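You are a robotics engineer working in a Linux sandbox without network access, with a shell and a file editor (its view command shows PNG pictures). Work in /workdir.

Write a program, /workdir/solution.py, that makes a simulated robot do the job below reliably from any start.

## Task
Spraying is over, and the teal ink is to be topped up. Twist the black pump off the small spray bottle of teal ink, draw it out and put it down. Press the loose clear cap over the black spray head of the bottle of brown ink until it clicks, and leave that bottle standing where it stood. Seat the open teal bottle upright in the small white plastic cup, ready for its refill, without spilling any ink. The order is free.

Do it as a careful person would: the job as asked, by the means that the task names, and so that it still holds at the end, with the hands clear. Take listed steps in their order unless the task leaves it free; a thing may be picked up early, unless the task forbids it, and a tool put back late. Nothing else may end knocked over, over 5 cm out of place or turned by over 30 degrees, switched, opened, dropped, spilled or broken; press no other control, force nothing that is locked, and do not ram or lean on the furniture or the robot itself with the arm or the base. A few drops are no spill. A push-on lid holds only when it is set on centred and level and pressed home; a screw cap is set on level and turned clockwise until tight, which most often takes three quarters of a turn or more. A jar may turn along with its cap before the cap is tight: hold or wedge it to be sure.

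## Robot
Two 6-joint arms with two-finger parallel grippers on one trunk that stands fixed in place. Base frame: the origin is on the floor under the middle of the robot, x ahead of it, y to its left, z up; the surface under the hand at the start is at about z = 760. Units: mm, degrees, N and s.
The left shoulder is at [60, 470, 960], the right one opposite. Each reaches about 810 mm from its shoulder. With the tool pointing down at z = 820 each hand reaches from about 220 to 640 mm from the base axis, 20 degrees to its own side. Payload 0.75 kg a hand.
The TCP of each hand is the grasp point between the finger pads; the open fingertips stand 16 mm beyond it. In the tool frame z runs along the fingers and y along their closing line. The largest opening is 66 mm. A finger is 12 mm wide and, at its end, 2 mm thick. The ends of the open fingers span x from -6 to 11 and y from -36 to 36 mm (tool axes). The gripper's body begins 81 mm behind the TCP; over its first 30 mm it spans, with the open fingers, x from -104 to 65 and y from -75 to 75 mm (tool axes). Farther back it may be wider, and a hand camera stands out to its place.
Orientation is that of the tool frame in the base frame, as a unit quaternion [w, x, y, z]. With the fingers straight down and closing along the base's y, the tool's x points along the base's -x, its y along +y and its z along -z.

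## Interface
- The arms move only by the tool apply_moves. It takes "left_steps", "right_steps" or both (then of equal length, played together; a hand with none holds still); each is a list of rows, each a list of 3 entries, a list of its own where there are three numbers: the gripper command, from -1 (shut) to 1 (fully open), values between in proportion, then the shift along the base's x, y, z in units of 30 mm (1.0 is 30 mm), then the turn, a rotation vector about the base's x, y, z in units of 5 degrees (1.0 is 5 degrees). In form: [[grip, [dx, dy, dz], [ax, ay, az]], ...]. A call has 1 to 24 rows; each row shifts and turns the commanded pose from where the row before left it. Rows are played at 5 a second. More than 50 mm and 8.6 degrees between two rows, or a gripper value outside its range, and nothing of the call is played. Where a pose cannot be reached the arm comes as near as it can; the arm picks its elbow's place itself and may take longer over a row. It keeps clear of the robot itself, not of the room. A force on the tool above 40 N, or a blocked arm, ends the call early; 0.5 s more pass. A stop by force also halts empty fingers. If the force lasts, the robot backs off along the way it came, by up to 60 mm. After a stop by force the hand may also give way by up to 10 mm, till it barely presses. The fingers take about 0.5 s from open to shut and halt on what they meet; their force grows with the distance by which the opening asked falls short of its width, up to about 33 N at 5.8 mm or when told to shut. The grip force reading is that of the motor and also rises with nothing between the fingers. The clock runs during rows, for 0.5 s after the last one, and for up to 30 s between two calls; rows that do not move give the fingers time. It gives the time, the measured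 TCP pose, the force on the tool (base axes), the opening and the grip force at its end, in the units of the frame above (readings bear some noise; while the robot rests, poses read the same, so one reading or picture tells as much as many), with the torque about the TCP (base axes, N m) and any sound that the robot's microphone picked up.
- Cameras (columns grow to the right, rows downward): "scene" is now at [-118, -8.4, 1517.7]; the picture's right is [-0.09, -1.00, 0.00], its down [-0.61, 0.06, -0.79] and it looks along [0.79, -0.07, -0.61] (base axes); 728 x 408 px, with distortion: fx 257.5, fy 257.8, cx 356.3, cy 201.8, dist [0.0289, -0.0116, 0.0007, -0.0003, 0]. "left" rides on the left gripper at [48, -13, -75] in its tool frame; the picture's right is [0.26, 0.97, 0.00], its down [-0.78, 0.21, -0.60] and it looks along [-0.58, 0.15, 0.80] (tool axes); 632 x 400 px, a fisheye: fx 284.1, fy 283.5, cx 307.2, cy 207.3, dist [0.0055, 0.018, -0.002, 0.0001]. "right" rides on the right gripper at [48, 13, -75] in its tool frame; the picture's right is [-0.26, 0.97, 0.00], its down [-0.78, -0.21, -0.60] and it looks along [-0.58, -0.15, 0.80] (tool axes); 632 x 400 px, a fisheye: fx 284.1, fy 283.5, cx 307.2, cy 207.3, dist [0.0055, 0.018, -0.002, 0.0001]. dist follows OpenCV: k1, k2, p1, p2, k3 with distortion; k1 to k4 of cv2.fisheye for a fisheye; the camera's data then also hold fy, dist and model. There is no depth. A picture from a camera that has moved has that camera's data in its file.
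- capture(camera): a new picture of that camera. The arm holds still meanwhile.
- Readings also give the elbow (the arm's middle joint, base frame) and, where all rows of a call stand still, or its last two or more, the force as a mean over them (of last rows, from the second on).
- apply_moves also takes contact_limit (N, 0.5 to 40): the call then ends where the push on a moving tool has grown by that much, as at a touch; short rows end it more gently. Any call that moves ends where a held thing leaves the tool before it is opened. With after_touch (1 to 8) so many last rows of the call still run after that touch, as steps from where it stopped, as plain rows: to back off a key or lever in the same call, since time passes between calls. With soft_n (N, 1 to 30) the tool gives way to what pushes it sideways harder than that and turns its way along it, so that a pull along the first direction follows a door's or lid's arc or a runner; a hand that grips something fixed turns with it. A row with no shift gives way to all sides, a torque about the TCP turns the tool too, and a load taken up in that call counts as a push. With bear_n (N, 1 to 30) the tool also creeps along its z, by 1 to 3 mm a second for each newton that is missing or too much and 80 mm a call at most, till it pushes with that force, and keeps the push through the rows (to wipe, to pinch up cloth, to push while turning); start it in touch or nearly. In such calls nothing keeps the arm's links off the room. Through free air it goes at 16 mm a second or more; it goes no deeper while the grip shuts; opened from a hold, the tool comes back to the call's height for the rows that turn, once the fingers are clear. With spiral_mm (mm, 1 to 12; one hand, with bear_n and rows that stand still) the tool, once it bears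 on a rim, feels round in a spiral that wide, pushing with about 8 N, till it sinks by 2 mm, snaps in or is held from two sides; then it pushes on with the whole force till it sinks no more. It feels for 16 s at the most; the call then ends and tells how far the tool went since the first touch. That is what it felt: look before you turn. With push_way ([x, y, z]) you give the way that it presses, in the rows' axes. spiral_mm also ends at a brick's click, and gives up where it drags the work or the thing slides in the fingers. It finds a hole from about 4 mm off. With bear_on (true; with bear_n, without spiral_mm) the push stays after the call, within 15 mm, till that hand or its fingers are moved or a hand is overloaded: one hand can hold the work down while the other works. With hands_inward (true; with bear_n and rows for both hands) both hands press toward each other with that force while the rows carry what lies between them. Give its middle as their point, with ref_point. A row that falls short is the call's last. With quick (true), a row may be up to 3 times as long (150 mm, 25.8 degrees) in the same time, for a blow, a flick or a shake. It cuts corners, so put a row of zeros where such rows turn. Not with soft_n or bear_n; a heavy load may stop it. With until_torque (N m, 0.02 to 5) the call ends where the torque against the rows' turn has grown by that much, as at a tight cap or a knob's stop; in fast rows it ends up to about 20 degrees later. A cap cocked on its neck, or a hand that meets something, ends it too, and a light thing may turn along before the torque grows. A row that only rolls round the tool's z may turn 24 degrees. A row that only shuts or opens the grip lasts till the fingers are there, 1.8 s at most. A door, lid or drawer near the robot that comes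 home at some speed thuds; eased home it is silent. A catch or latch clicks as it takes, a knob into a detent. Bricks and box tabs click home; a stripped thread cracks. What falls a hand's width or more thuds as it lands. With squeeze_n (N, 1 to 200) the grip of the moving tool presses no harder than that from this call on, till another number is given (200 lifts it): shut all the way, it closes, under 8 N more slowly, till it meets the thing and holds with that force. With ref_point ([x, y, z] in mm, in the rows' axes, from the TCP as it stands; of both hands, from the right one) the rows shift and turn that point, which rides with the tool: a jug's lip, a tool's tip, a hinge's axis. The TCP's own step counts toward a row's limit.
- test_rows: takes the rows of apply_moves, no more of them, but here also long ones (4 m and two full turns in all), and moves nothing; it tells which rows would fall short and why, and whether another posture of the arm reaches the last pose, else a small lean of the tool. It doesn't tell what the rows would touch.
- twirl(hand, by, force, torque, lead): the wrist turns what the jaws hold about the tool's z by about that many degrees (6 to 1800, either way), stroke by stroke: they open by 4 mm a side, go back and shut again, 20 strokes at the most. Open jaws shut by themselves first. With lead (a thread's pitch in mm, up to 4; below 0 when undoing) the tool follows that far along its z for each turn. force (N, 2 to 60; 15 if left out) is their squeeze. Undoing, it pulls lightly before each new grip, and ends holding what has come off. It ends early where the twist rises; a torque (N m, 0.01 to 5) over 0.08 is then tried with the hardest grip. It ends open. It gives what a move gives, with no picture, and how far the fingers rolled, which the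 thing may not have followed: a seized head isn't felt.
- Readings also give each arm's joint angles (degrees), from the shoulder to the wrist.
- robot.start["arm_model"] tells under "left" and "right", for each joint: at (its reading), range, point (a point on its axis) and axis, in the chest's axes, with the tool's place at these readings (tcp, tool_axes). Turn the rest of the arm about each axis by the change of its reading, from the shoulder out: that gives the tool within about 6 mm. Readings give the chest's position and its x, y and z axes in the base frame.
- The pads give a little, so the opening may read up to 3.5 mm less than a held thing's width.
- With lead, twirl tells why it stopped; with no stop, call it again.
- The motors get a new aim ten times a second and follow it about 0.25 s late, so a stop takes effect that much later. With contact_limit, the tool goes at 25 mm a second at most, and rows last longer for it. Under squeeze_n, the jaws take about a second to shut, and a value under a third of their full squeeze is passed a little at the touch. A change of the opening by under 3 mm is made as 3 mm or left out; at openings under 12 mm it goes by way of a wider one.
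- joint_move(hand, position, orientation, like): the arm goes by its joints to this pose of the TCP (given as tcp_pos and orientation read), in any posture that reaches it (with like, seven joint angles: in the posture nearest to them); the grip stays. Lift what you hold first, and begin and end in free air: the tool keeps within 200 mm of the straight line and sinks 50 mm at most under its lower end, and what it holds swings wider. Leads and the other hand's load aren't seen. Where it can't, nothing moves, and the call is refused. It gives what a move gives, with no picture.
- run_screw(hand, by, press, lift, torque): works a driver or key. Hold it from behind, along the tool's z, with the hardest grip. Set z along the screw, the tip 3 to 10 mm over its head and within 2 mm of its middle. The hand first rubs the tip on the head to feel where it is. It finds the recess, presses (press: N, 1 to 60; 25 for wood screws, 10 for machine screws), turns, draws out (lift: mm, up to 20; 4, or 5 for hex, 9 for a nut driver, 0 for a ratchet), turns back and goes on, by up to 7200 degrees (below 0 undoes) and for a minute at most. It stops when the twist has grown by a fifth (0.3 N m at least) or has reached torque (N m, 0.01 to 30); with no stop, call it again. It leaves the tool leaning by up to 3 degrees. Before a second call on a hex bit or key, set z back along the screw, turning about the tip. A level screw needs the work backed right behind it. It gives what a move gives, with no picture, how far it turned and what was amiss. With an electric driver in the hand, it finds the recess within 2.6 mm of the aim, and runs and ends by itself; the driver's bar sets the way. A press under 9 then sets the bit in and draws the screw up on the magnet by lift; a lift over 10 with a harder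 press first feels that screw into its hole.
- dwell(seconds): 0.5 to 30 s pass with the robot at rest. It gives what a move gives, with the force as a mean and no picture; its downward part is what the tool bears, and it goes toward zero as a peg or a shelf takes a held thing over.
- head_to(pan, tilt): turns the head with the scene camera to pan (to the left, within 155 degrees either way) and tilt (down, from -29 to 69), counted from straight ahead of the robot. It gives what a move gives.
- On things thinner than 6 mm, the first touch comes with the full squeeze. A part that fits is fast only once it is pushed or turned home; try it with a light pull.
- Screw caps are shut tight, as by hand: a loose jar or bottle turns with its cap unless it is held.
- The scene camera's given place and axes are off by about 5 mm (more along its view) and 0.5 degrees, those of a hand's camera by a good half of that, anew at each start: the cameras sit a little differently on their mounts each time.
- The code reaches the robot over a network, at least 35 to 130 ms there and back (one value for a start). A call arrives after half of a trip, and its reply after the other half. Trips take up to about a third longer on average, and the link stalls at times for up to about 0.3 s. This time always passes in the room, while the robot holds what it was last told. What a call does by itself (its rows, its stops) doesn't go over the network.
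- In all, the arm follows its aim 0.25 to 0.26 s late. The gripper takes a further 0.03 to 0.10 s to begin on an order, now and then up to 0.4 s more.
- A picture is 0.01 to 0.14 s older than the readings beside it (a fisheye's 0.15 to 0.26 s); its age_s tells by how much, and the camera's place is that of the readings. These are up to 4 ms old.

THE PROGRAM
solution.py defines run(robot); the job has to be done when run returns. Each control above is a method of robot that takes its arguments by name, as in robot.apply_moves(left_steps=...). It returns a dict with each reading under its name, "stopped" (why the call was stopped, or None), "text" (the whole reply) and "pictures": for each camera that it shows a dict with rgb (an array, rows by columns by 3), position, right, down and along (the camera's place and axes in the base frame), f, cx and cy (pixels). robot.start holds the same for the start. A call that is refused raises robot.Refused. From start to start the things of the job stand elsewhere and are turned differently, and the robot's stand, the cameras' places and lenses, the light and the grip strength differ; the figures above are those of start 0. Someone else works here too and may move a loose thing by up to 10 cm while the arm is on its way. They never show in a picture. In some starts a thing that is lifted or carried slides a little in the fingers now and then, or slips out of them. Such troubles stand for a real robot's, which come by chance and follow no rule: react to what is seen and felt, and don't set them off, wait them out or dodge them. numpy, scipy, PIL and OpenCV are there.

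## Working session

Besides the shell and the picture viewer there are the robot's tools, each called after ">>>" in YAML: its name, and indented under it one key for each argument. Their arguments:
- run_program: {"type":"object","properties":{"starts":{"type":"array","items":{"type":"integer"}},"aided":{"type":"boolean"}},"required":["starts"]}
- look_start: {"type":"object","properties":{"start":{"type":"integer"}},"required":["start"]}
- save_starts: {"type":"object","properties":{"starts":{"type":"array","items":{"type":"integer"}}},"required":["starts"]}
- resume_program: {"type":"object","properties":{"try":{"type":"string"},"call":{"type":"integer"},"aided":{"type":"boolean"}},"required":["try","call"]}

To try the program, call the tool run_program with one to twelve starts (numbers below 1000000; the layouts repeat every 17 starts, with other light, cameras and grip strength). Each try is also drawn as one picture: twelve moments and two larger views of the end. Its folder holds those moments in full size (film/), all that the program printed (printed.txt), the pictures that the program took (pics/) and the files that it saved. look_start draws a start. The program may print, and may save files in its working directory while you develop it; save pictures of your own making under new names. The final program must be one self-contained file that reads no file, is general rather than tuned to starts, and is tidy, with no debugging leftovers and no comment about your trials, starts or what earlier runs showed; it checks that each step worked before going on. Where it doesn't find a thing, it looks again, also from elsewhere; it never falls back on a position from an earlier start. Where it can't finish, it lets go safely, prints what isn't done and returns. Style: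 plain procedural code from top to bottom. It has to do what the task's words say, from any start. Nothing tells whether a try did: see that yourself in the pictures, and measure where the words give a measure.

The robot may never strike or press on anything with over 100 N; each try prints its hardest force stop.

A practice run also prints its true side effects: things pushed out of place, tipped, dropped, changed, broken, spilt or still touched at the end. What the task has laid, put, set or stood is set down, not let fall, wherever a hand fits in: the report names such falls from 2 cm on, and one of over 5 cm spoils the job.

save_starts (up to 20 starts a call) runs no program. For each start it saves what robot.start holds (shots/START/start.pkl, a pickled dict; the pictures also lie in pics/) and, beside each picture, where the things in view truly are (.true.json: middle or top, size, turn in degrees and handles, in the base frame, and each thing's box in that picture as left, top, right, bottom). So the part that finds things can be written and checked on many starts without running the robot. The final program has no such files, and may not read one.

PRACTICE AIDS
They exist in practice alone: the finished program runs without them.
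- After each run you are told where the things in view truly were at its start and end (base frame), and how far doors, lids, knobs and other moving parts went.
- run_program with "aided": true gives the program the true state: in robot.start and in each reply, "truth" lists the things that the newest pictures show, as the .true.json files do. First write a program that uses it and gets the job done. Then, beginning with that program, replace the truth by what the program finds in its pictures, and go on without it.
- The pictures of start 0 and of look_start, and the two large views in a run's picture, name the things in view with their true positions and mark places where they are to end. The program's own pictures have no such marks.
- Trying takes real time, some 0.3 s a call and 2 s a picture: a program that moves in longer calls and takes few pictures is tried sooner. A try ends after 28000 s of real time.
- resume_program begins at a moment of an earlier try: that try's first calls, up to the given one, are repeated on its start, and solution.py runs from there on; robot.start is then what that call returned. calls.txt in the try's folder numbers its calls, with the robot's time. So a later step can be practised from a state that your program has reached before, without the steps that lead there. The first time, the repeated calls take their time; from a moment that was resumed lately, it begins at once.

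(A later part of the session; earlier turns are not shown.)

View /workdir/pics/sheet.png

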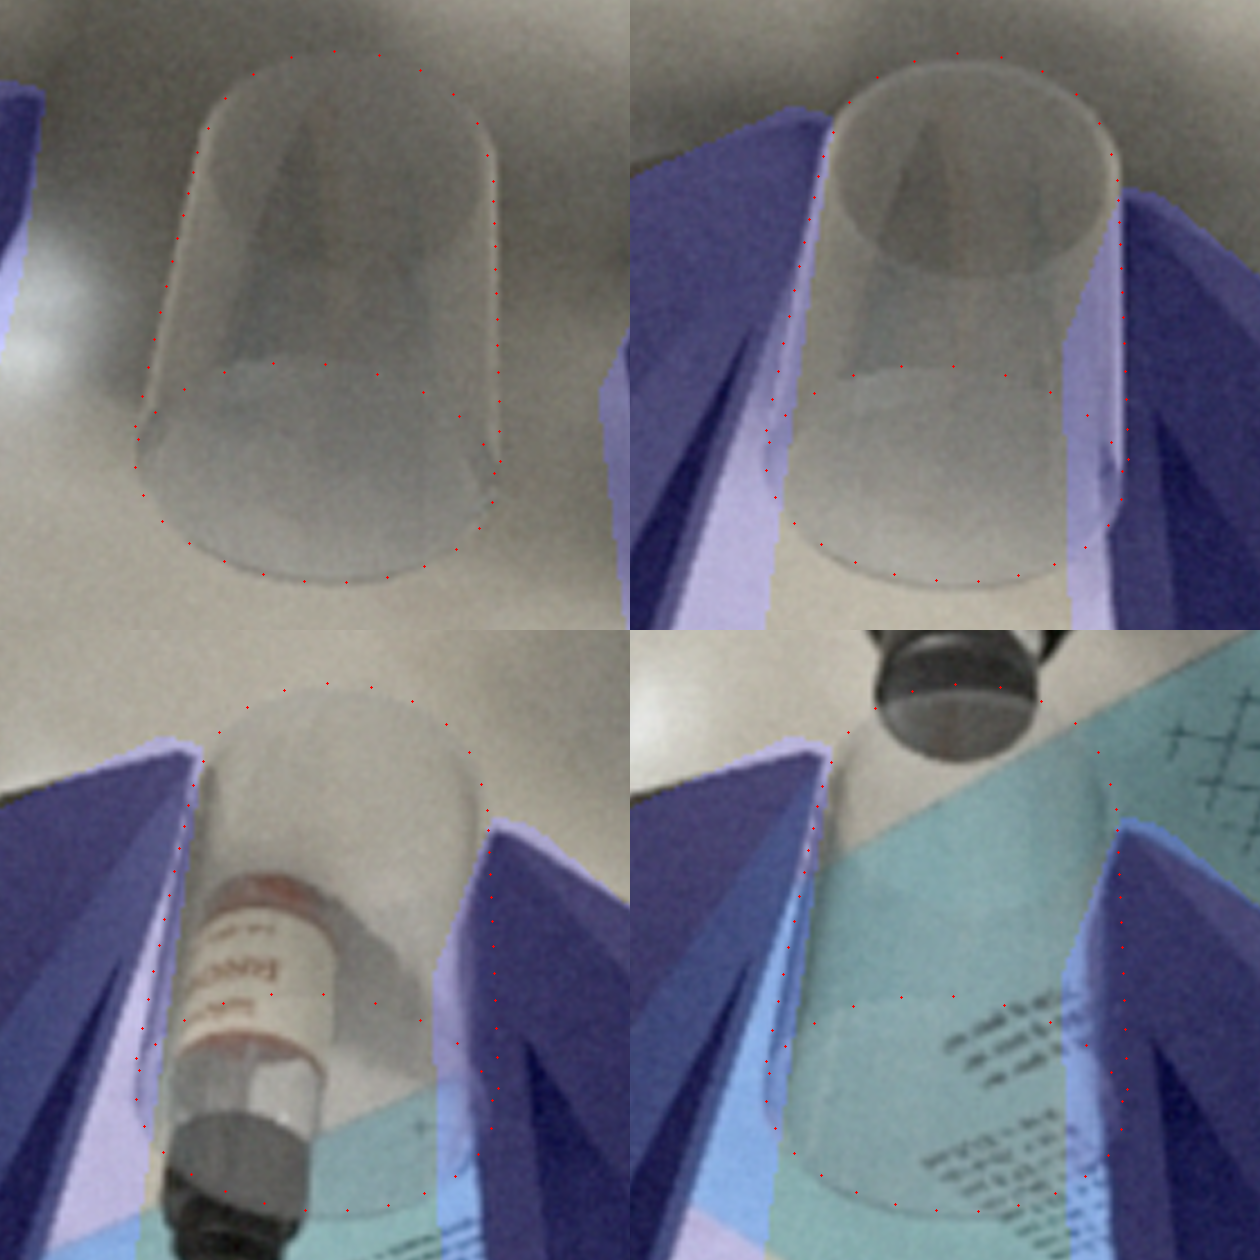

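```bash
cd /workdir; cat build.sh; wc -l src/*.py dev/*.py; cat src/10_head.py src/20_kin.py
```

```text
#!/bin/bash
cat src/*.py "$@" dev/tap.py > solution.py && python3 -m py_compile solution.py
   37 src/10_head.py
  227 src/20_kin.py
  216 src/30_cam.py
  155 src/40_see.py
   78 src/50_plan.py
   35 src/55_moves.py
   65 dev/a1.py
   36 dev/a2.py
   66 dev/ba.py
   84 dev/base.py
   56 dev/cal2.py
   41 dev/e1.py
   20 dev/e2.py
   21 dev/e3.py
   22 dev/e4.py
    9 dev/e5.py
   17 dev/e6.py
   21 dev/edges.py
   28 dev/fit1.py
   35 dev/fitkin.py
   43 dev/geo.py
   32 dev/icp.py
   44 dev/icp2.py
   13 dev/layouts.py
   10 dev/lib.py
   14 dev/mat.py
   25 dev/off.py
   30 dev/ov.py
   16 dev/sheet.py
   22 dev/side.py
   24 dev/stiff.py
   39 dev/tap.py
   17 dev/tips.py
   15 dev/tplan.py
   16 dev/wide.py
 1629 total
"""Cap the brown ink mister, take the pump off the teal one and seat it in the white cup.

The joints read some degrees off, so the program first calibrates both arms and all
cameras on the print of the table. From then on it plans in true base coordinates,
measures each thing again just before it touches it, and looks at what the fingers hold.
Units are mm, degrees, N and s.
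"""
import itertools

import cv2
import numpy as np
from scipy.optimize import least_squares
from scipy.spatial.transform import Rotation

TABLE = 760.0
UP = np.array([0.0, 0.0, 1.0])
HANDS = ("left", "right")
OTHER = {"left": "right", "right": "left"}
SIDE = {"left": 1.0, "right": -1.0}
SHOULDER = {"left": np.array([60.0, 470.0, 960.0]), "right": np.array([60.0, -470.0, 960.0])}
PLATFORM_FRONT, PLATFORM_TOP = 182.0, 835.0

JOINTS = [0, 1, 3, 4, 5, 6]
WRIST_TO_TCP = 200.0
FULL_OPENING = 66.0
FINGERTIP = np.array([8.6, 33.0, 15.5])

# Radius and height that each thing takes up on the table.
BULK = {"teal": (15, 112), "brown": (15, 112), "cap": (12, 31), "cup": (31, 55), "pump": (60, 27)}

state = {}


class Failure(Exception):
    """A step could not be done."""


# ---------------------------------------------------------------- geometry and arm model

def unit(v):
    return v / (np.linalg.norm(v, axis=-1, keepdims=True) + 1e-12)


def turn(rotvec):
    """Rotation matrix of a rotation vector in degrees."""
    return cv2.Rodrigues(np.radians(np.asarray(rotvec, float)))[0]


def turn_between(start, end):
    return np.degrees(Rotation.from_matrix(end @ start.T).as_rotvec())


def angle_between(a, b):
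    return np.degrees(np.arccos(np.clip(unit(a) @ unit(b), -1, 1)))


def square_up(axes):
    u, _, v = np.linalg.svd(axes)
    return u @ v


def bearing(hand, point):
    return np.degrees(np.arctan2(point[1] - SHOULDER[hand][1], point[0] - SHOULDER[hand][0]))


def tool_axes(yaw, tilt=0.0, roll=0.0):
    """Fingers down, leaned by tilt toward the direction yaw, and rolled about themselves."""
    return turn([0, 0, yaw]) @ turn([0, -tilt, 0]) @ np.diag([-1.0, 1.0, -1.0]) @ turn([0, 0, roll])


def forward(hand, q):
    """Tool position, tool axes and Jacobian (per radian) for six joint angles."""
    model = state["model"][hand]
    axes, shift, directions, points = np.eye(3), np.array([0.0, 0.0, SHOULDER[hand][2]]), [], []
    for axis, point, change in zip(model["axis"], model["point"], q - model["at"]):
        directions.append(axes @ axis)
        points.append(axes @ point + shift)
        step = turn(axis * change)
        shift = shift + axes @ (point - step @ point)
        axes = axes @ step
    position = axes @ model["tcp"] + shift
    jacobian = np.vstack([np.cross(directions, position - np.array(points)).T, np.array(directions).T])
    return position, axes @ model["axes"], jacobian


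def true_pose(hand, q):
    return forward(hand, q + state["offset"][hand])[:2]


def inverse(hand, position, axes, q):
    """Motor angles near q that truly put the tool at this pose, or None."""
    q = np.array(q, float)
    weight = np.array([1, 1, 1, 200, 200, 200.0])
    for _ in range(40):
        now, now_axes, jacobian = forward(hand, q + state["offset"][hand])
        error = np.r_[position - now, np.radians(turn_between(now_axes, axes))] * weight
        if np.linalg.norm(error) < 0.03:
            return q
        jacobian = jacobian * weight[:, None]
        step = np.degrees(np.linalg.solve(jacobian.T @ jacobian + 4 * np.eye(6), jacobian.T @ error))
        q += step * min(1.0, 25 / np.abs(step).max())
    return None


# ---------------------------------------------------------------- readings and motion

def begin(robot):
    state.clear()
    state.update(robot=robot, reply=robot.start, model={}, offset={}, command={}, grip={}, mount={},
                 camera_fix={name: np.zeros(6) for name in HANDS + ("scene",)}, things={}, held={})
    for hand in HANDS:
        given = robot.start["arm_model"][hand]
        state["model"][hand] = {
            "axis": unit(np.array(given["axis"], float)[JOINTS]), "point": np.array(given["point"], float)[JOINTS],
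            "at": np.array(given["at"], float)[JOINTS], "range": np.array(given["range"], float)[JOINTS],
            "tcp": np.array(given["tcp"], float), "axes": square_up(np.array(given["tool_axes"], float).T)}
        state["offset"][hand] = np.zeros(6)
        state["grip"][hand] = 1.0
        state["command"][hand] = angles(hand)
        position, axes, _ = forward(hand, angles(hand))
        place, view_axes = given_place(robot.start["pictures"][hand])
        state["mount"][hand] = (axes.T @ (place - position), axes.T @ view_axes)


def call(control, **arguments):
    reply = getattr(state["robot"], control)(**arguments)
    if "left_tcp_pos" in reply:
        state["reply"] = reply
    return reply


def angles(hand):
    """Motor angles, refined by the finer reading of the tool's position."""
    q = np.array(state["reply"][hand + "_joint angles"], float)[JOINTS]
    position, _, jacobian = forward(hand, q)
    jacobian = np.radians(jacobian[:3])
    error = np.array(state["reply"][hand + "_tcp_pos"]) - position
    return q + jacobian.T @ np.linalg.solve(jacobian @ jacobian.T + 25 * np.eye(3), error)


def pose(hand):
    return true_pose(hand, angles(hand))


def opening(hand):
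    return float(state["reply"][hand + "_grip_width"])


def friction(hand, q):
    """By how much a command has to lead each joint to drag it backward and forward."""
    position, axes, _ = forward(hand, q)
    reach = np.linalg.norm((position - WRIST_TO_TCP * axes[:, 2] - SHOULDER[hand])[:2]) / 1000
    return np.array([[-0.16, -0.19 - 5.0 * reach, -0.78, -0.25, -0.25, -0.3],
                     [0.16, 0.7 - 1.9 * reach, 0.0, 0.25, 0.25, 0.3]])


def travel(hand, q):
    """Swing the arm by its joints through free air."""
    position, axes, _ = forward(hand, q)
    x, y, z, w = Rotation.from_matrix(axes).as_quat()
    state["command"][hand] = q
    reply = call("joint_move", hand=hand, position=position.tolist(), orientation=[w, x, y, z],
                 like=np.insert(q, 2, 0.0).tolist())
    check_stop(hand, reply)


def check_stop(hand, reply):
    if reply["stopped"]:
        state["command"][hand] = angles(hand) + friction(hand, angles(hand)).mean(0)
        raise Failure("the %s hand was stopped: %s" % (hand, reply["stopped"]))


def play(hand, commands, **options):
    """Send commanded joint angles, one set a row. Returns the last reply."""
    position, axes, _ = forward(hand, state["command"][hand])
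    rows = []
    for q in commands:
        goal, goal_axes, _ = forward(hand, q)
        shift, rotation = goal - position, turn_between(axes, goal_axes)
        parts = int(max(np.linalg.norm(shift) / 48, np.linalg.norm(rotation) / 8.4)) + 1
        rows += [[state["grip"][hand], (shift / parts / 30).tolist(), (rotation / parts / 5).tolist()]] * parts
        position, axes = goal, goal_axes
    state["command"][hand] = commands[-1]
    for first in range(0, len(rows), 24):
        reply = call("apply_moves", **{hand + "_steps": rows[first:first + 24]}, **options)
        check_stop(hand, reply)
    return reply


def relax(hand):
    """Put the command in the middle of the friction, where the joints neither push nor creep."""
    q = angles(hand)
    play(hand, [q + friction(hand, q).mean(0)])


def follow(hand, path):
    """Follow motor angles, leading each joint through its friction."""
    last = angles(hand)
    back, ahead = friction(hand, last)
    share = np.clip((state["command"][hand] - last - back) / (ahead - back), 0, 1)
    commands = []
    for q in path:
        back, ahead = friction(hand, q)
        share = np.clip(share + 5 * (q - last), 0, 1)
        commands.append(q + back + share * (ahead - back))
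        last = q
    play(hand, commands)


def line(hand, position, axes, step=15.0, start=None):
    """Motor angles along the straight line from where the tool is to a pose, easing out at the end."""
    q = angles(hand) if start is None else start
    origin, origin_axes = true_pose(hand, q)
    rotation = turn_between(origin_axes, axes)
    count = int(1.5 * max(np.linalg.norm(position - origin) / step, np.linalg.norm(rotation) / 6)) + 1
    path = []
    for part in (1 - np.cos(np.pi * np.arange(1, count + 1) / count)) / 2:
        q = inverse(hand, origin + part * (position - origin), turn(part * rotation) @ origin_axes, q)
        if q is None:
            raise Failure("the %s hand cannot reach %s" % (hand, np.round(position)))
        path.append(q)
    return path


def settle(hand, goal, within):
    """Nudge the joints until the tool rests within so many mm of where these angles put it."""
    position, axes = true_pose(hand, goal)
    for _ in range(10):
        q = angles(hand)
        now, now_axes, jacobian = forward(hand, q + state["offset"][hand])
        miss, lean = position - now, np.linalg.norm(turn_between(now_axes, axes))
        DEBUG2("   settle", hand, np.round(miss, 1), round(lean, 2), np.round(goal - q, 2))
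        if np.linalg.norm(miss * [1, 1, 0.6]) < within and lean < max(1.0, within):
            break
        aim = np.where(np.abs(goal - q) > [0, 0, 0, 0.6, 0.6, 0.6], goal, q)
        aim[:3] += np.degrees(np.linalg.solve(jacobian[:3, :3], position - true_pose(hand, aim)[0]))
        change = aim - q
        back, ahead = friction(hand, q)
        margin = 0.08 * (ahead - back)
        command = state["command"][hand]
        command = np.where(change > 0.02, np.maximum(command, q + ahead - margin) + 0.75 * change,
                           np.where(change < -0.02, np.minimum(command, q + back + margin) + 0.75 * change,
                                    np.clip(command, q + back + 2 * margin, q + ahead - 2 * margin)))
        play(hand, [command])


def move(hand, position, axes=None, step=15.0, within=None):
    """Take the tool straight to a true pose; step is the way per row."""
    path = line(hand, np.asarray(position, float), pose(hand)[1] if axes is None else axes, step)
    follow(hand, path)
    if within:
        settle(hand, path[-1], within)
    relax(hand)
    DEBUG2("   moved", hand, np.round(position - pose(hand)[0], 1))


def set_grip(hand, width, squeeze=200):
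    """Open to a width, or with width 0 shut with this force. Returns the opening reached."""
    state["grip"][hand] = float(np.clip(2 * width / FULL_OPENING - 1, -1, 1))
    rows = [[state["grip"][hand], [0, 0, 0], [0, 0, 0]]] * (2 if width else 4)
    check_stop(hand, call("apply_moves", **{hand + "_steps": rows}, squeeze_n=squeeze))
    return opening(hand)
```

```bash
cd /workdir; cat src/30_cam.py src/40_see.py
```

```text
# ---------------------------------------------------------------- cameras

def given_place(picture):
    axes = np.stack([picture["right"], picture["down"], picture["along"]], 1)
    return np.array(picture["position"], float), square_up(axes)


def snap(camera):
    """A picture with the arm at rest, and all that is needed to tell where it was taken."""
    picture = call("capture", camera=camera)["pictures"][camera]
    view = {"camera": camera, "picture": picture, "rgb": np.asarray(picture["rgb"]).astype(np.float32)}
    view["grey"] = view["rgb"].mean(2)
    if camera != "scene":
        view["q"], view["opening"] = angles(camera), opening(camera)
    return view


def look(camera):
    if camera != "scene":
        call("dwell", seconds=0.6)
    view = snap(camera)
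    view["place"] = camera_place(view, state["offset"], state["camera_fix"])
    return view


def mounted(place, axes, fix):
    return place + axes @ fix[:3], axes @ turn(fix[3:])


def camera_place(view, offsets, fixes):
    """True position and axes of a view's camera under a calibration."""
    camera = view["camera"]
    if camera == "scene":
        return mounted(*given_place(view["picture"]), fixes[camera])
    position, axes, _ = forward(camera, view["q"] + offsets[camera])
    place, view_axes = mounted(*state["mount"][camera], fixes[camera])
    return position + axes @ place, axes @ view_axes


def project(view, points, place=None):
    """Pixels (column, row) of points in the base frame."""
    position, axes = place or view["place"]
    picture = view["picture"]
    x, y, z = np.moveaxis((points - position) @ axes, -1, 0)
    k = picture["dist"]
    if picture["model"] == "fisheye":
        radius = np.hypot(x, y) + 1e-9
        theta = np.arctan2(radius, z)
        t = theta ** 2
        scale = theta * (1 + t * (k[0] + t * (k[1] + t * (k[2] + t * k[3])))) / radius
        u, v = x * scale, y * scale
    else:
        a, b = x / np.maximum(z, 1e-3), y / np.maximum(z, 1e-3)
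        t = np.minimum(a * a + b * b, 3.5)
        scale = 1 + t * (k[0] + t * (k[1] + t * k[4]))
        u = a * scale + 2 * k[2] * a * b + k[3] * (t + 2 * a * a)
        v = b * scale + k[2] * (t + 2 * b * b) + 2 * k[3] * a * b
    return np.stack([picture["f"] * u + picture["cx"] - 0.5, picture["fy"] * v + picture["cy"] - 0.5], -1)


def sample(image, pixels):
    """Interpolated image values at pixels of any shape; 0 outside the image."""
    flat = np.clip(pixels, -9, 9999).reshape(-1, 2).astype(np.float32)
    count = len(flat)
    flat = np.resize(flat, (-(-count // 1024), 1024, 2))
    values = cv2.remap(image, flat, None, cv2.INTER_LINEAR)
    return values.reshape((-1,) + image.shape[2:])[:count].reshape(pixels.shape[:-1] + image.shape[2:])


def table_grid(centre, half, step, height=TABLE):
    ticks = np.arange(-half, half + step / 2, step)
    x, y = np.meshgrid(centre[0] + ticks, centre[1] + ticks, indexing="ij")
    return np.stack([x, y, np.full_like(x, height)], -1)


# ---------------------------------------------------------------- calibration

PRINT_HEIGHT = TABLE + 2.0
# Postures for the survey: bearing from the work's, then the other joints.
SURVEY = [(0, -2, 88, 0, 85, 0), (14, 22, 66, -25, 80, 45), (-14, 24, 64, 25, 85, -45), (0, 27, 73, 0, 50, 0),
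          (12, 5, 104, -35, 50, 50), (-12, 8, 100, 35, 50, -50), (0, 30, 42, 0, 105, 0), (0, 14, 92, 0, 78, 0),
          (15, -8, 104, 0, 106, 0), (-15, -4, 112, 0, 92, 0)]


def table_features(view, centre):
    """Features of the picture as laid flat on the table: their rays, places and descriptors."""
    step = 1.3
    grid = table_grid(centre, 520, step, PRINT_HEIGHT)
    pixels = project(view, grid)
    position, axes = view["place"]
    dark = cv2.morphologyEx((view["grey"] < 0.42 * np.percentile(view["grey"], 75)).astype(np.uint8),
                            cv2.MORPH_OPEN, np.ones((9, 9)))
    clear = 1.0 - cv2.dilate(dark, np.ones((7, 7))).astype(np.float32)
    mask = (sample(clear, pixels) > 0.99) & (unit(grid - position)[..., 2] < -0.27)
    flat = sample(view["grey"], pixels).astype(np.uint8)
    keys, descriptors = cv2.SIFT_create(900, contrastThreshold=0.03).detectAndCompute(flat, mask.astype(np.uint8))
    places = grid[0, 0] + step * np.array([(key.pt[1] - 0.25, key.pt[0] - 0.25, 0) for key in keys]).reshape(-1, 3)
    return unit((places - position) @ axes), places[:, :2], descriptors


def table_matches(views, centre, gate):
    """Rows of (first view, second view, ray in the first, ray in the second) for shared features."""
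    features = [table_features(view, centre) for view in views]
    found = []
    for i, j in itertools.combinations(range(len(views)), 2):
        (rays_a, places_a, words_a), (rays_b, places_b, words_b) = features[i], features[j]
        if min(len(rays_a), len(rays_b)) < 10:
            continue
        pairs = np.array([(m.queryIdx, m.trainIdx) for m, n in cv2.BFMatcher().knnMatch(words_a, words_b, k=2)
                          if m.distance < 0.8 * n.distance], int).reshape(-1, 2)
        pairs = pairs[np.linalg.norm(places_a[pairs[:, 0]] - places_b[pairs[:, 1]], axis=1) < gate]
        if len(pairs) < 9:
            continue
        fitted, fits = cv2.findHomography(places_a[pairs[:, 0]], places_b[pairs[:, 1]], cv2.RANSAC, 2.5)
        if fitted is None or fits.sum() < 9:
            continue
        pairs = pairs[fits.ravel() > 0]
        found += [np.r_[i, j, rays_a[a], rays_b[b]] for a, b in pairs[::len(pairs) // 30 + 1]]
    return np.array(found).reshape(-1, 8)


def fingertip_pixels(views):
    """Where the two open fingertips show, from views of one hand with changing backgrounds."""
    grey = np.percentile([view["grey"] for view in views], 60, axis=0).astype(np.float32)
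    tips = []
    for side in (-1, 1):
        tip = FINGERTIP * [1, side, 1]
        near, behind = project(views[0], np.array([tip, tip + [-2, 3 * side, -10]]), state["mount"][views[0]["camera"]])
        way = unit(near - behind)
        ticks = np.arange(-26, 26, 0.2)
        pixels = near + np.stack(np.meshgrid(ticks, ticks), -1)
        patch = sample(grey, pixels)
        finger = patch < (0.6 * np.percentile(patch, 4) + 0.4 * np.percentile(patch, 70))
        labels = cv2.connectedComponents(finger.astype(np.uint8))[1]
        points = pixels[labels == np.bincount(labels[finger]).argmax()]
        tips.append(points[np.argmax(points @ way)])
    return np.array(tips)


def calibrate(views, centre):
    """Fit the joint offsets and camera mounts so that all views agree on the table's print."""
    cameras = HANDS + ("scene",)
    own = {hand: [view for view in views if view["camera"] == hand] for hand in HANDS}
    tips = {hand: fingertip_pixels(own[hand]) for hand in HANDS}
    spread = np.r_[[1.0, 0.7, 0.7, 2.5, 2.5, 2.5] * 2, [2, 2, 2, 0.3, 0.3, 0.3] * 2, [4, 4, 6, 0.5, 0.5, 0.5]]

    def unpack(x):
        parts = x.reshape(5, 6)
        return dict(zip(HANDS, parts[:2])), dict(zip(cameras, parts[2:]))

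    def residuals(x, matches):
        offsets, fixes = unpack(x)
        positions, axes = map(np.array, zip(*(camera_place(view, offsets, fixes) for view in views)))
        first, second = matches[:, :2].astype(int).T
        errors = []
        for i, j, a, b in ((first, second, matches[:, 2:5], matches[:, 5:]),
                           (second, first, matches[:, 5:], matches[:, 2:5])):
            ray = np.einsum("nij,nj->ni", axes[i], a)
            point = positions[i] + ray * ((PRINT_HEIGHT - positions[i, 2]) / ray[:, 2])[:, None]
            errors.append(280 * (unit(np.einsum("nji,nj->ni", axes[j], point - positions[j])) - b))
        errors = np.hstack(errors)
        errors = 0.2 * errors / (1 + (errors ** 2).sum(1, keepdims=True) / 2) ** 0.3
        tip_errors = [project(own[hand][0], FINGERTIP * [[1, -1, 1], [1, 1, 1]],
                              mounted(*state["mount"][hand], fixes[hand])) - tips[hand] for hand in HANDS]
        return np.r_[errors.ravel(), TIPW * np.ravel(tip_errors), x / spread]

    x = np.zeros(30)
    for gate in (130, 12):
        matches = table_matches(views, centre, gate)
        fit = least_squares(residuals, x, args=(matches,), x_scale=spread, max_nfev=30)
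        x = fit.x
        state["offset"], state["camera_fix"] = unpack(x)
        for view in views:
            view["place"] = camera_place(view, state["offset"], state["camera_fix"])
    counts = {name: sum(views[int(i)]["camera"] == name for i in matches[:, :2].ravel()) for name in cameras}
    DEBUG("calibration", counts, np.round(x.reshape(5, 6), 2), "median", np.median(np.abs(fit.fun[:-38])) / .2, "tips", np.round(fit.fun[-38:-30] / TIPW, 1), np.round([tips[h] for h in HANDS], 1).tolist())
    return counts


def park(hand, away=25.0):
    """Draw the hand up and aside, out of the way of the other arm and the cameras."""
    travel(hand, np.array([state["work_bearing"][hand] - away, -22, 100, 0, 90, 0]))


def work_centre():
    """The middle of the work: the stretch of table before the printed mat."""
    start_pan = state["reply"]["head pan, tilt"][0]
    for pan in (0, 40, -40, 80, -80):
        call("head_to", pan=start_pan + pan, tilt=45)
        view = look("scene")
        grid = table_grid((500, 0), 1200, 10)
        red, green, blue = np.moveaxis(sample(view["rgb"] / np.median(view["rgb"], (0, 1)), project(view, grid)), -1, 0)
        mat = (np.minimum(green, blue) > 1.2 * red + 0.05) & ((grid - view["place"][0]) @ view["place"][1][:, 2] > 300)
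        count, labels = cv2.connectedComponents(cv2.dilate(mat.astype(np.uint8), np.ones((7, 7))))
        if count > 1 and np.bincount(labels[mat]).max() > 350:
            middle = grid[mat & (labels == np.bincount(labels[mat]).argmax())].mean(0)
            return middle - 270 * unit(middle * [1, 1, 0]), middle
    raise Failure("the work mat is not in sight")


def survey(centre):
    """Pictures of the work from many postures of both arms."""
    state["work_bearing"] = {hand: -SIDE[hand] * bearing(hand, centre) for hand in HANDS}
    for hand in HANDS:
        park(hand)
    offset = centre - given_place(state["robot"].start["pictures"]["scene"])[0]
    call("head_to", pan=float(np.degrees(np.arctan2(offset[1], offset[0]))), tilt=48)
    views = [look("scene")]
    for hand in HANDS:
        for posture in SURVEY:
            travel(hand, np.array(posture, float) + [state["work_bearing"][hand], 0, 0, 0, 0, 0])
            views.append(look(hand))
        park(hand)
    return views


# ---------------------------------------------------------------- seeing the things

def wall(low, high, radius, shade, top_radius=None, count=6):
    """Edge samples on both outlines of a round wall: height, radius, azimuth, kind, shade."""
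    return [(z, r, side, 0, shade) for side in (-90, 90)
            for z, r in zip(np.linspace(low, high, count), np.linspace(radius, top_radius or radius, count))]


def arc(height, radius, first, last, shade, count=9):
    """Edge samples on a ring, with the azimuth counted from the camera's side."""
    return [(height, radius, azimuth, 1, shade) for azimuth in np.linspace(first, last, count)]


# Shade is 1 where the wall's inside or what is above a ring is the darker, -1 the reverse, 0 unknown.
BODY = arc(47.6, 15.2, -65, 65, 1) + arc(50, 15, -65, 65, -1) + arc(14.4, 15.2, -65, 65, -1) + wall(14, 48, 15.1, 0)
COLLAR = wall(66.5, 79.5, 13.6, 1, count=8) + arc(65.3, 13.4, -70, 70, 1, 11)
HEAD = wall(94, 103, 7, 1) + arc(104.5, 6.4, 110, 250, -1)
SHAPES = {name: np.array(samples) for name, samples in {
    "brown": BODY + COLLAR + HEAD + wall(82, 87, 10.1, 1, count=3),
    "teal": BODY + COLLAR + HEAD + wall(84, 110, 11.3, 0, count=4) + arc(111.5, 10.7, 110, 250, 0, 6),
    "cap": wall(2, 29, 11.4, 0, count=12) + arc(0, 11.1, -75, 75, 0, 10) + arc(30.6, 11.1, 0, 345, 0, 24),
    "cup": wall(6, 52, 23.9, 0, 31.3, 8) + arc(55.8, 31.1, 0, 348, 0, 30) + arc(0.5, 23.2, -60, 60, 0, 6),
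}.items()}
SURE = {"brown": 0.35, "teal": 0.35, "cap": 0.55, "cup": 0.5}
INK = {"brown": 1, "teal": -1}


def view_mask(view):
    """1 where the picture shows the room, 0 where it shows the hand's own fingers or nothing."""
    if "mask" in view:
        return view["mask"]
    rows, columns = view["grey"].shape
    mask = np.zeros((rows, columns), np.uint8)
    mask[2:-2, 2:-2] = 1
    if view["camera"] != "scene":
        y, x = np.mgrid[:rows, :columns]
        mask[np.hypot(x - view["picture"]["cx"], y - view["picture"]["cy"]) > 305] = 0
        mount = mounted(*state["mount"][view["camera"]], state["camera_fix"][view["camera"]])
        for side in (-1, 1):
            pixels = project(view, finger_outline(view["opening"], side), mount)
            cv2.fillConvexPoly(mask, cv2.convexHull(np.round(pixels).astype(np.int32)), 0)
    view["mask"] = cv2.erode(mask, np.ones((3, 3))).astype(np.float32)
    return view["mask"]


def slopes(view, blur):
    """Gradients of the logarithmic picture: along columns and rows for each colour, and the mask."""
    if ("slopes", blur) not in view:
        image = np.log(cv2.GaussianBlur(view["rgb"], (0, 0), blur) + 20)
        gradients = [cv2.Sobel(image, -1, dx, 1 - dx, ksize=1, scale=1.25 * blur) for dx in (1, 0)]
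        view["slopes", blur] = [gradient * view_mask(view)[..., None] for gradient in gradients]
    return view["slopes", blur]


def edge_points(shape, feet, axes, eye):
    """Places and directions of a shape's edge samples, for many feet and axes, as seen from the eye."""
    height, radius, azimuth, ring, _ = shape.T
    away = eye - feet
    level = away - (away * axes).sum(-1, keepdims=True) * axes
    distance = np.linalg.norm(level, axis=-1, keepdims=True)
    front = unit(level)[:, None]
    across = np.cross(axes, unit(level))[:, None]
    grazing = np.sign(azimuth) * np.arccos(np.minimum(radius / distance, 1))
    angle = np.where(ring > 0, np.radians(azimuth), grazing)[..., None]
    outward = np.cos(angle) * front + np.sin(angle) * across
    points = feet[:, None] + height[:, None] * axes[:, None] + radius[:, None] * outward
    darker = np.where(ring[:, None] > 0, axes[:, None], -outward)
    along = np.where(ring[:, None] > 0, np.cos(angle) * across - np.sin(angle) * front, axes[:, None])
    return points, along, darker


def edge_score(view, shape, feet, axes, blur):
    """How well the picture's edges fit the shape at each of these poses, and how much of it is in view."""
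    points, along, darker = edge_points(shape, feet, np.broadcast_to(axes, feet.shape), view["place"][0])
    pixels = project(view, points)
    tangent = unit(project(view, points + 0.5 * along) - pixels)
    normal = tangent[..., ::-1] * [1, -1]
    normal *= np.sign(((project(view, points + 0.5 * darker) - pixels) * normal).sum(-1, keepdims=True))
    dx, dy = (sample(gradient, pixels) for gradient in slopes(view, blur))
    over = dx * normal[..., :1] + dy * normal[..., 1:]
    beside = dx * tangent[..., :1] + dy * tangent[..., 1:]
    size = np.linalg.norm(over, axis=-1)
    fit = np.where(shape[:, 4] == 0, size, -shape[:, 4] * over.sum(-1) / np.sqrt(3))
    softness = np.where(shape[:, 4] == 0, 0.04, 0.15)
    score = np.arcsinh(fit / softness) - np.arcsinh(np.linalg.norm(beside, axis=-1) / softness)
    return score.mean(-1), sample(view_mask(view), pixels).mean(-1)


def fit_shape(views, shape, foot, axis=UP, shifts=np.eye(3)[:2] * 4, leans=()):
    """Search round a pose, along the given shifts of the foot and leans of the axis, for the best fit."""
    random = np.random.default_rng(0)
    ways = np.array([np.r_[way, 0, 0, 0] for way in shifts] + [np.r_[way] for way in leans])
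    best, spread = np.zeros(len(ways)), np.eye(len(ways))
    for blur in (2.0, 2.0, 1.0, 1.0, 1.0, 1.0):
        tries = best + random.normal(size=(150 * len(ways), len(ways))) @ spread
        tries[0] = best
        poses = np.r_[foot, axis] + tries @ ways
        score = sum(edge_score(view, shape, poses[:, :3], unit(poses[:, 3:]), blur)[0] for view in views)
        elite = tries[np.argsort(-score)[:12]]
        best = elite[0]
        spread = np.linalg.cholesky((elite - best).T @ (elite - best) / 8 + 0.04 * spread.T @ spread).T
    found = np.r_[foot, axis] + best @ ways
    return found[:3], unit(found[3:]), score.max() / len(views)


def mean_score(views, shape, feet, blur):
    """The edge score of standing places over the views that show them; near views count for more."""
    total, weights = np.zeros(len(feet)), np.zeros(len(feet))
    for view in views:
        near = 1 / (1 + (np.linalg.norm(feet - view["place"][0], axis=1) / 380) ** 4)
        seen = (sample(view_mask(view), project(view, feet + shape[:, 0].mean() * UP)) > 0.5) & (near > 0.08)
        if seen.any():
            score, shown = edge_score(view, shape, feet[seen], UP, blur)
            total[seen] += near[seen] * score
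            weights[seen] += near[seen] * shown
    return total / (weights + 0.1 * len(views) ** 0.8)


def ink_tint(views, foot):
    """Above 0 where the ink and the label's rings are brown, below 0 where they are teal."""
    tints = []
    for view in views:
        points = edge_points(np.array(arc(6, 15, -40, 40, 0) + arc(48.8, 15.1, -40, 40, 0)), foot[None], UP[None],
                             view["place"][0])[0][0]
        pixels = project(view, points)
        colours = sample(view["rgb"] / np.median(view["rgb"][::4, ::4], (0, 1)), pixels)
        tints += [(red - green) / (red + green + 0.1) for red, green, _ in colours[sample(view_mask(view), pixels) > 0.99]]
    return np.mean(tints) if tints else 0.0


def search(name, views, centre, half):
    """Where a thing stands within a square of the table, or None."""
    shape = SHAPES[name]
    step = 4.0 if len(views) > 3 else 2.5
    grid = table_grid(centre, half, step)
    reach = np.min([np.linalg.norm((grid - SHOULDER[hand])[..., :2], axis=-1) for hand in HANDS], 0)
    inside = (reach < 790) & (grid[..., 0] > PLATFORM_FRONT)
    for other, foot in state["things"].items():
        if other != name and other in SHAPES:
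            inside &= np.linalg.norm(grid - foot, axis=-1) > 20
    scores = np.full(inside.shape, -1.0, np.float32)
    scores[inside] = mean_score(views, shape[::len(shape) // 14], grid[inside], 1.5 if len(views) > 3 else 2.5)
    peaks = inside & (scores >= cv2.dilate(scores, np.ones((5, 5))))
    places = grid[peaks][np.argsort(-scores[peaks])[:40], None] + table_grid((0, 0), 0.75 * step, step / 4, 0).reshape(-1, 3)
    scores = mean_score(views, shape, places.reshape(-1, 3), 1.0).reshape(len(places), -1)
    for best in np.argsort(-scores.max(1)):
        foot, score = places[best, scores[best].argmax()], scores[best].max()
        DEBUG("search", name, foot, score, ink_tint(views, foot) if name in INK else "", "next", np.sort(scores.max(1))[::-1][:4])
        if score < SURE[name]:
            break
        if name not in INK or INK[name] * ink_tint(views, foot) > 0:
            return foot
    return None
```

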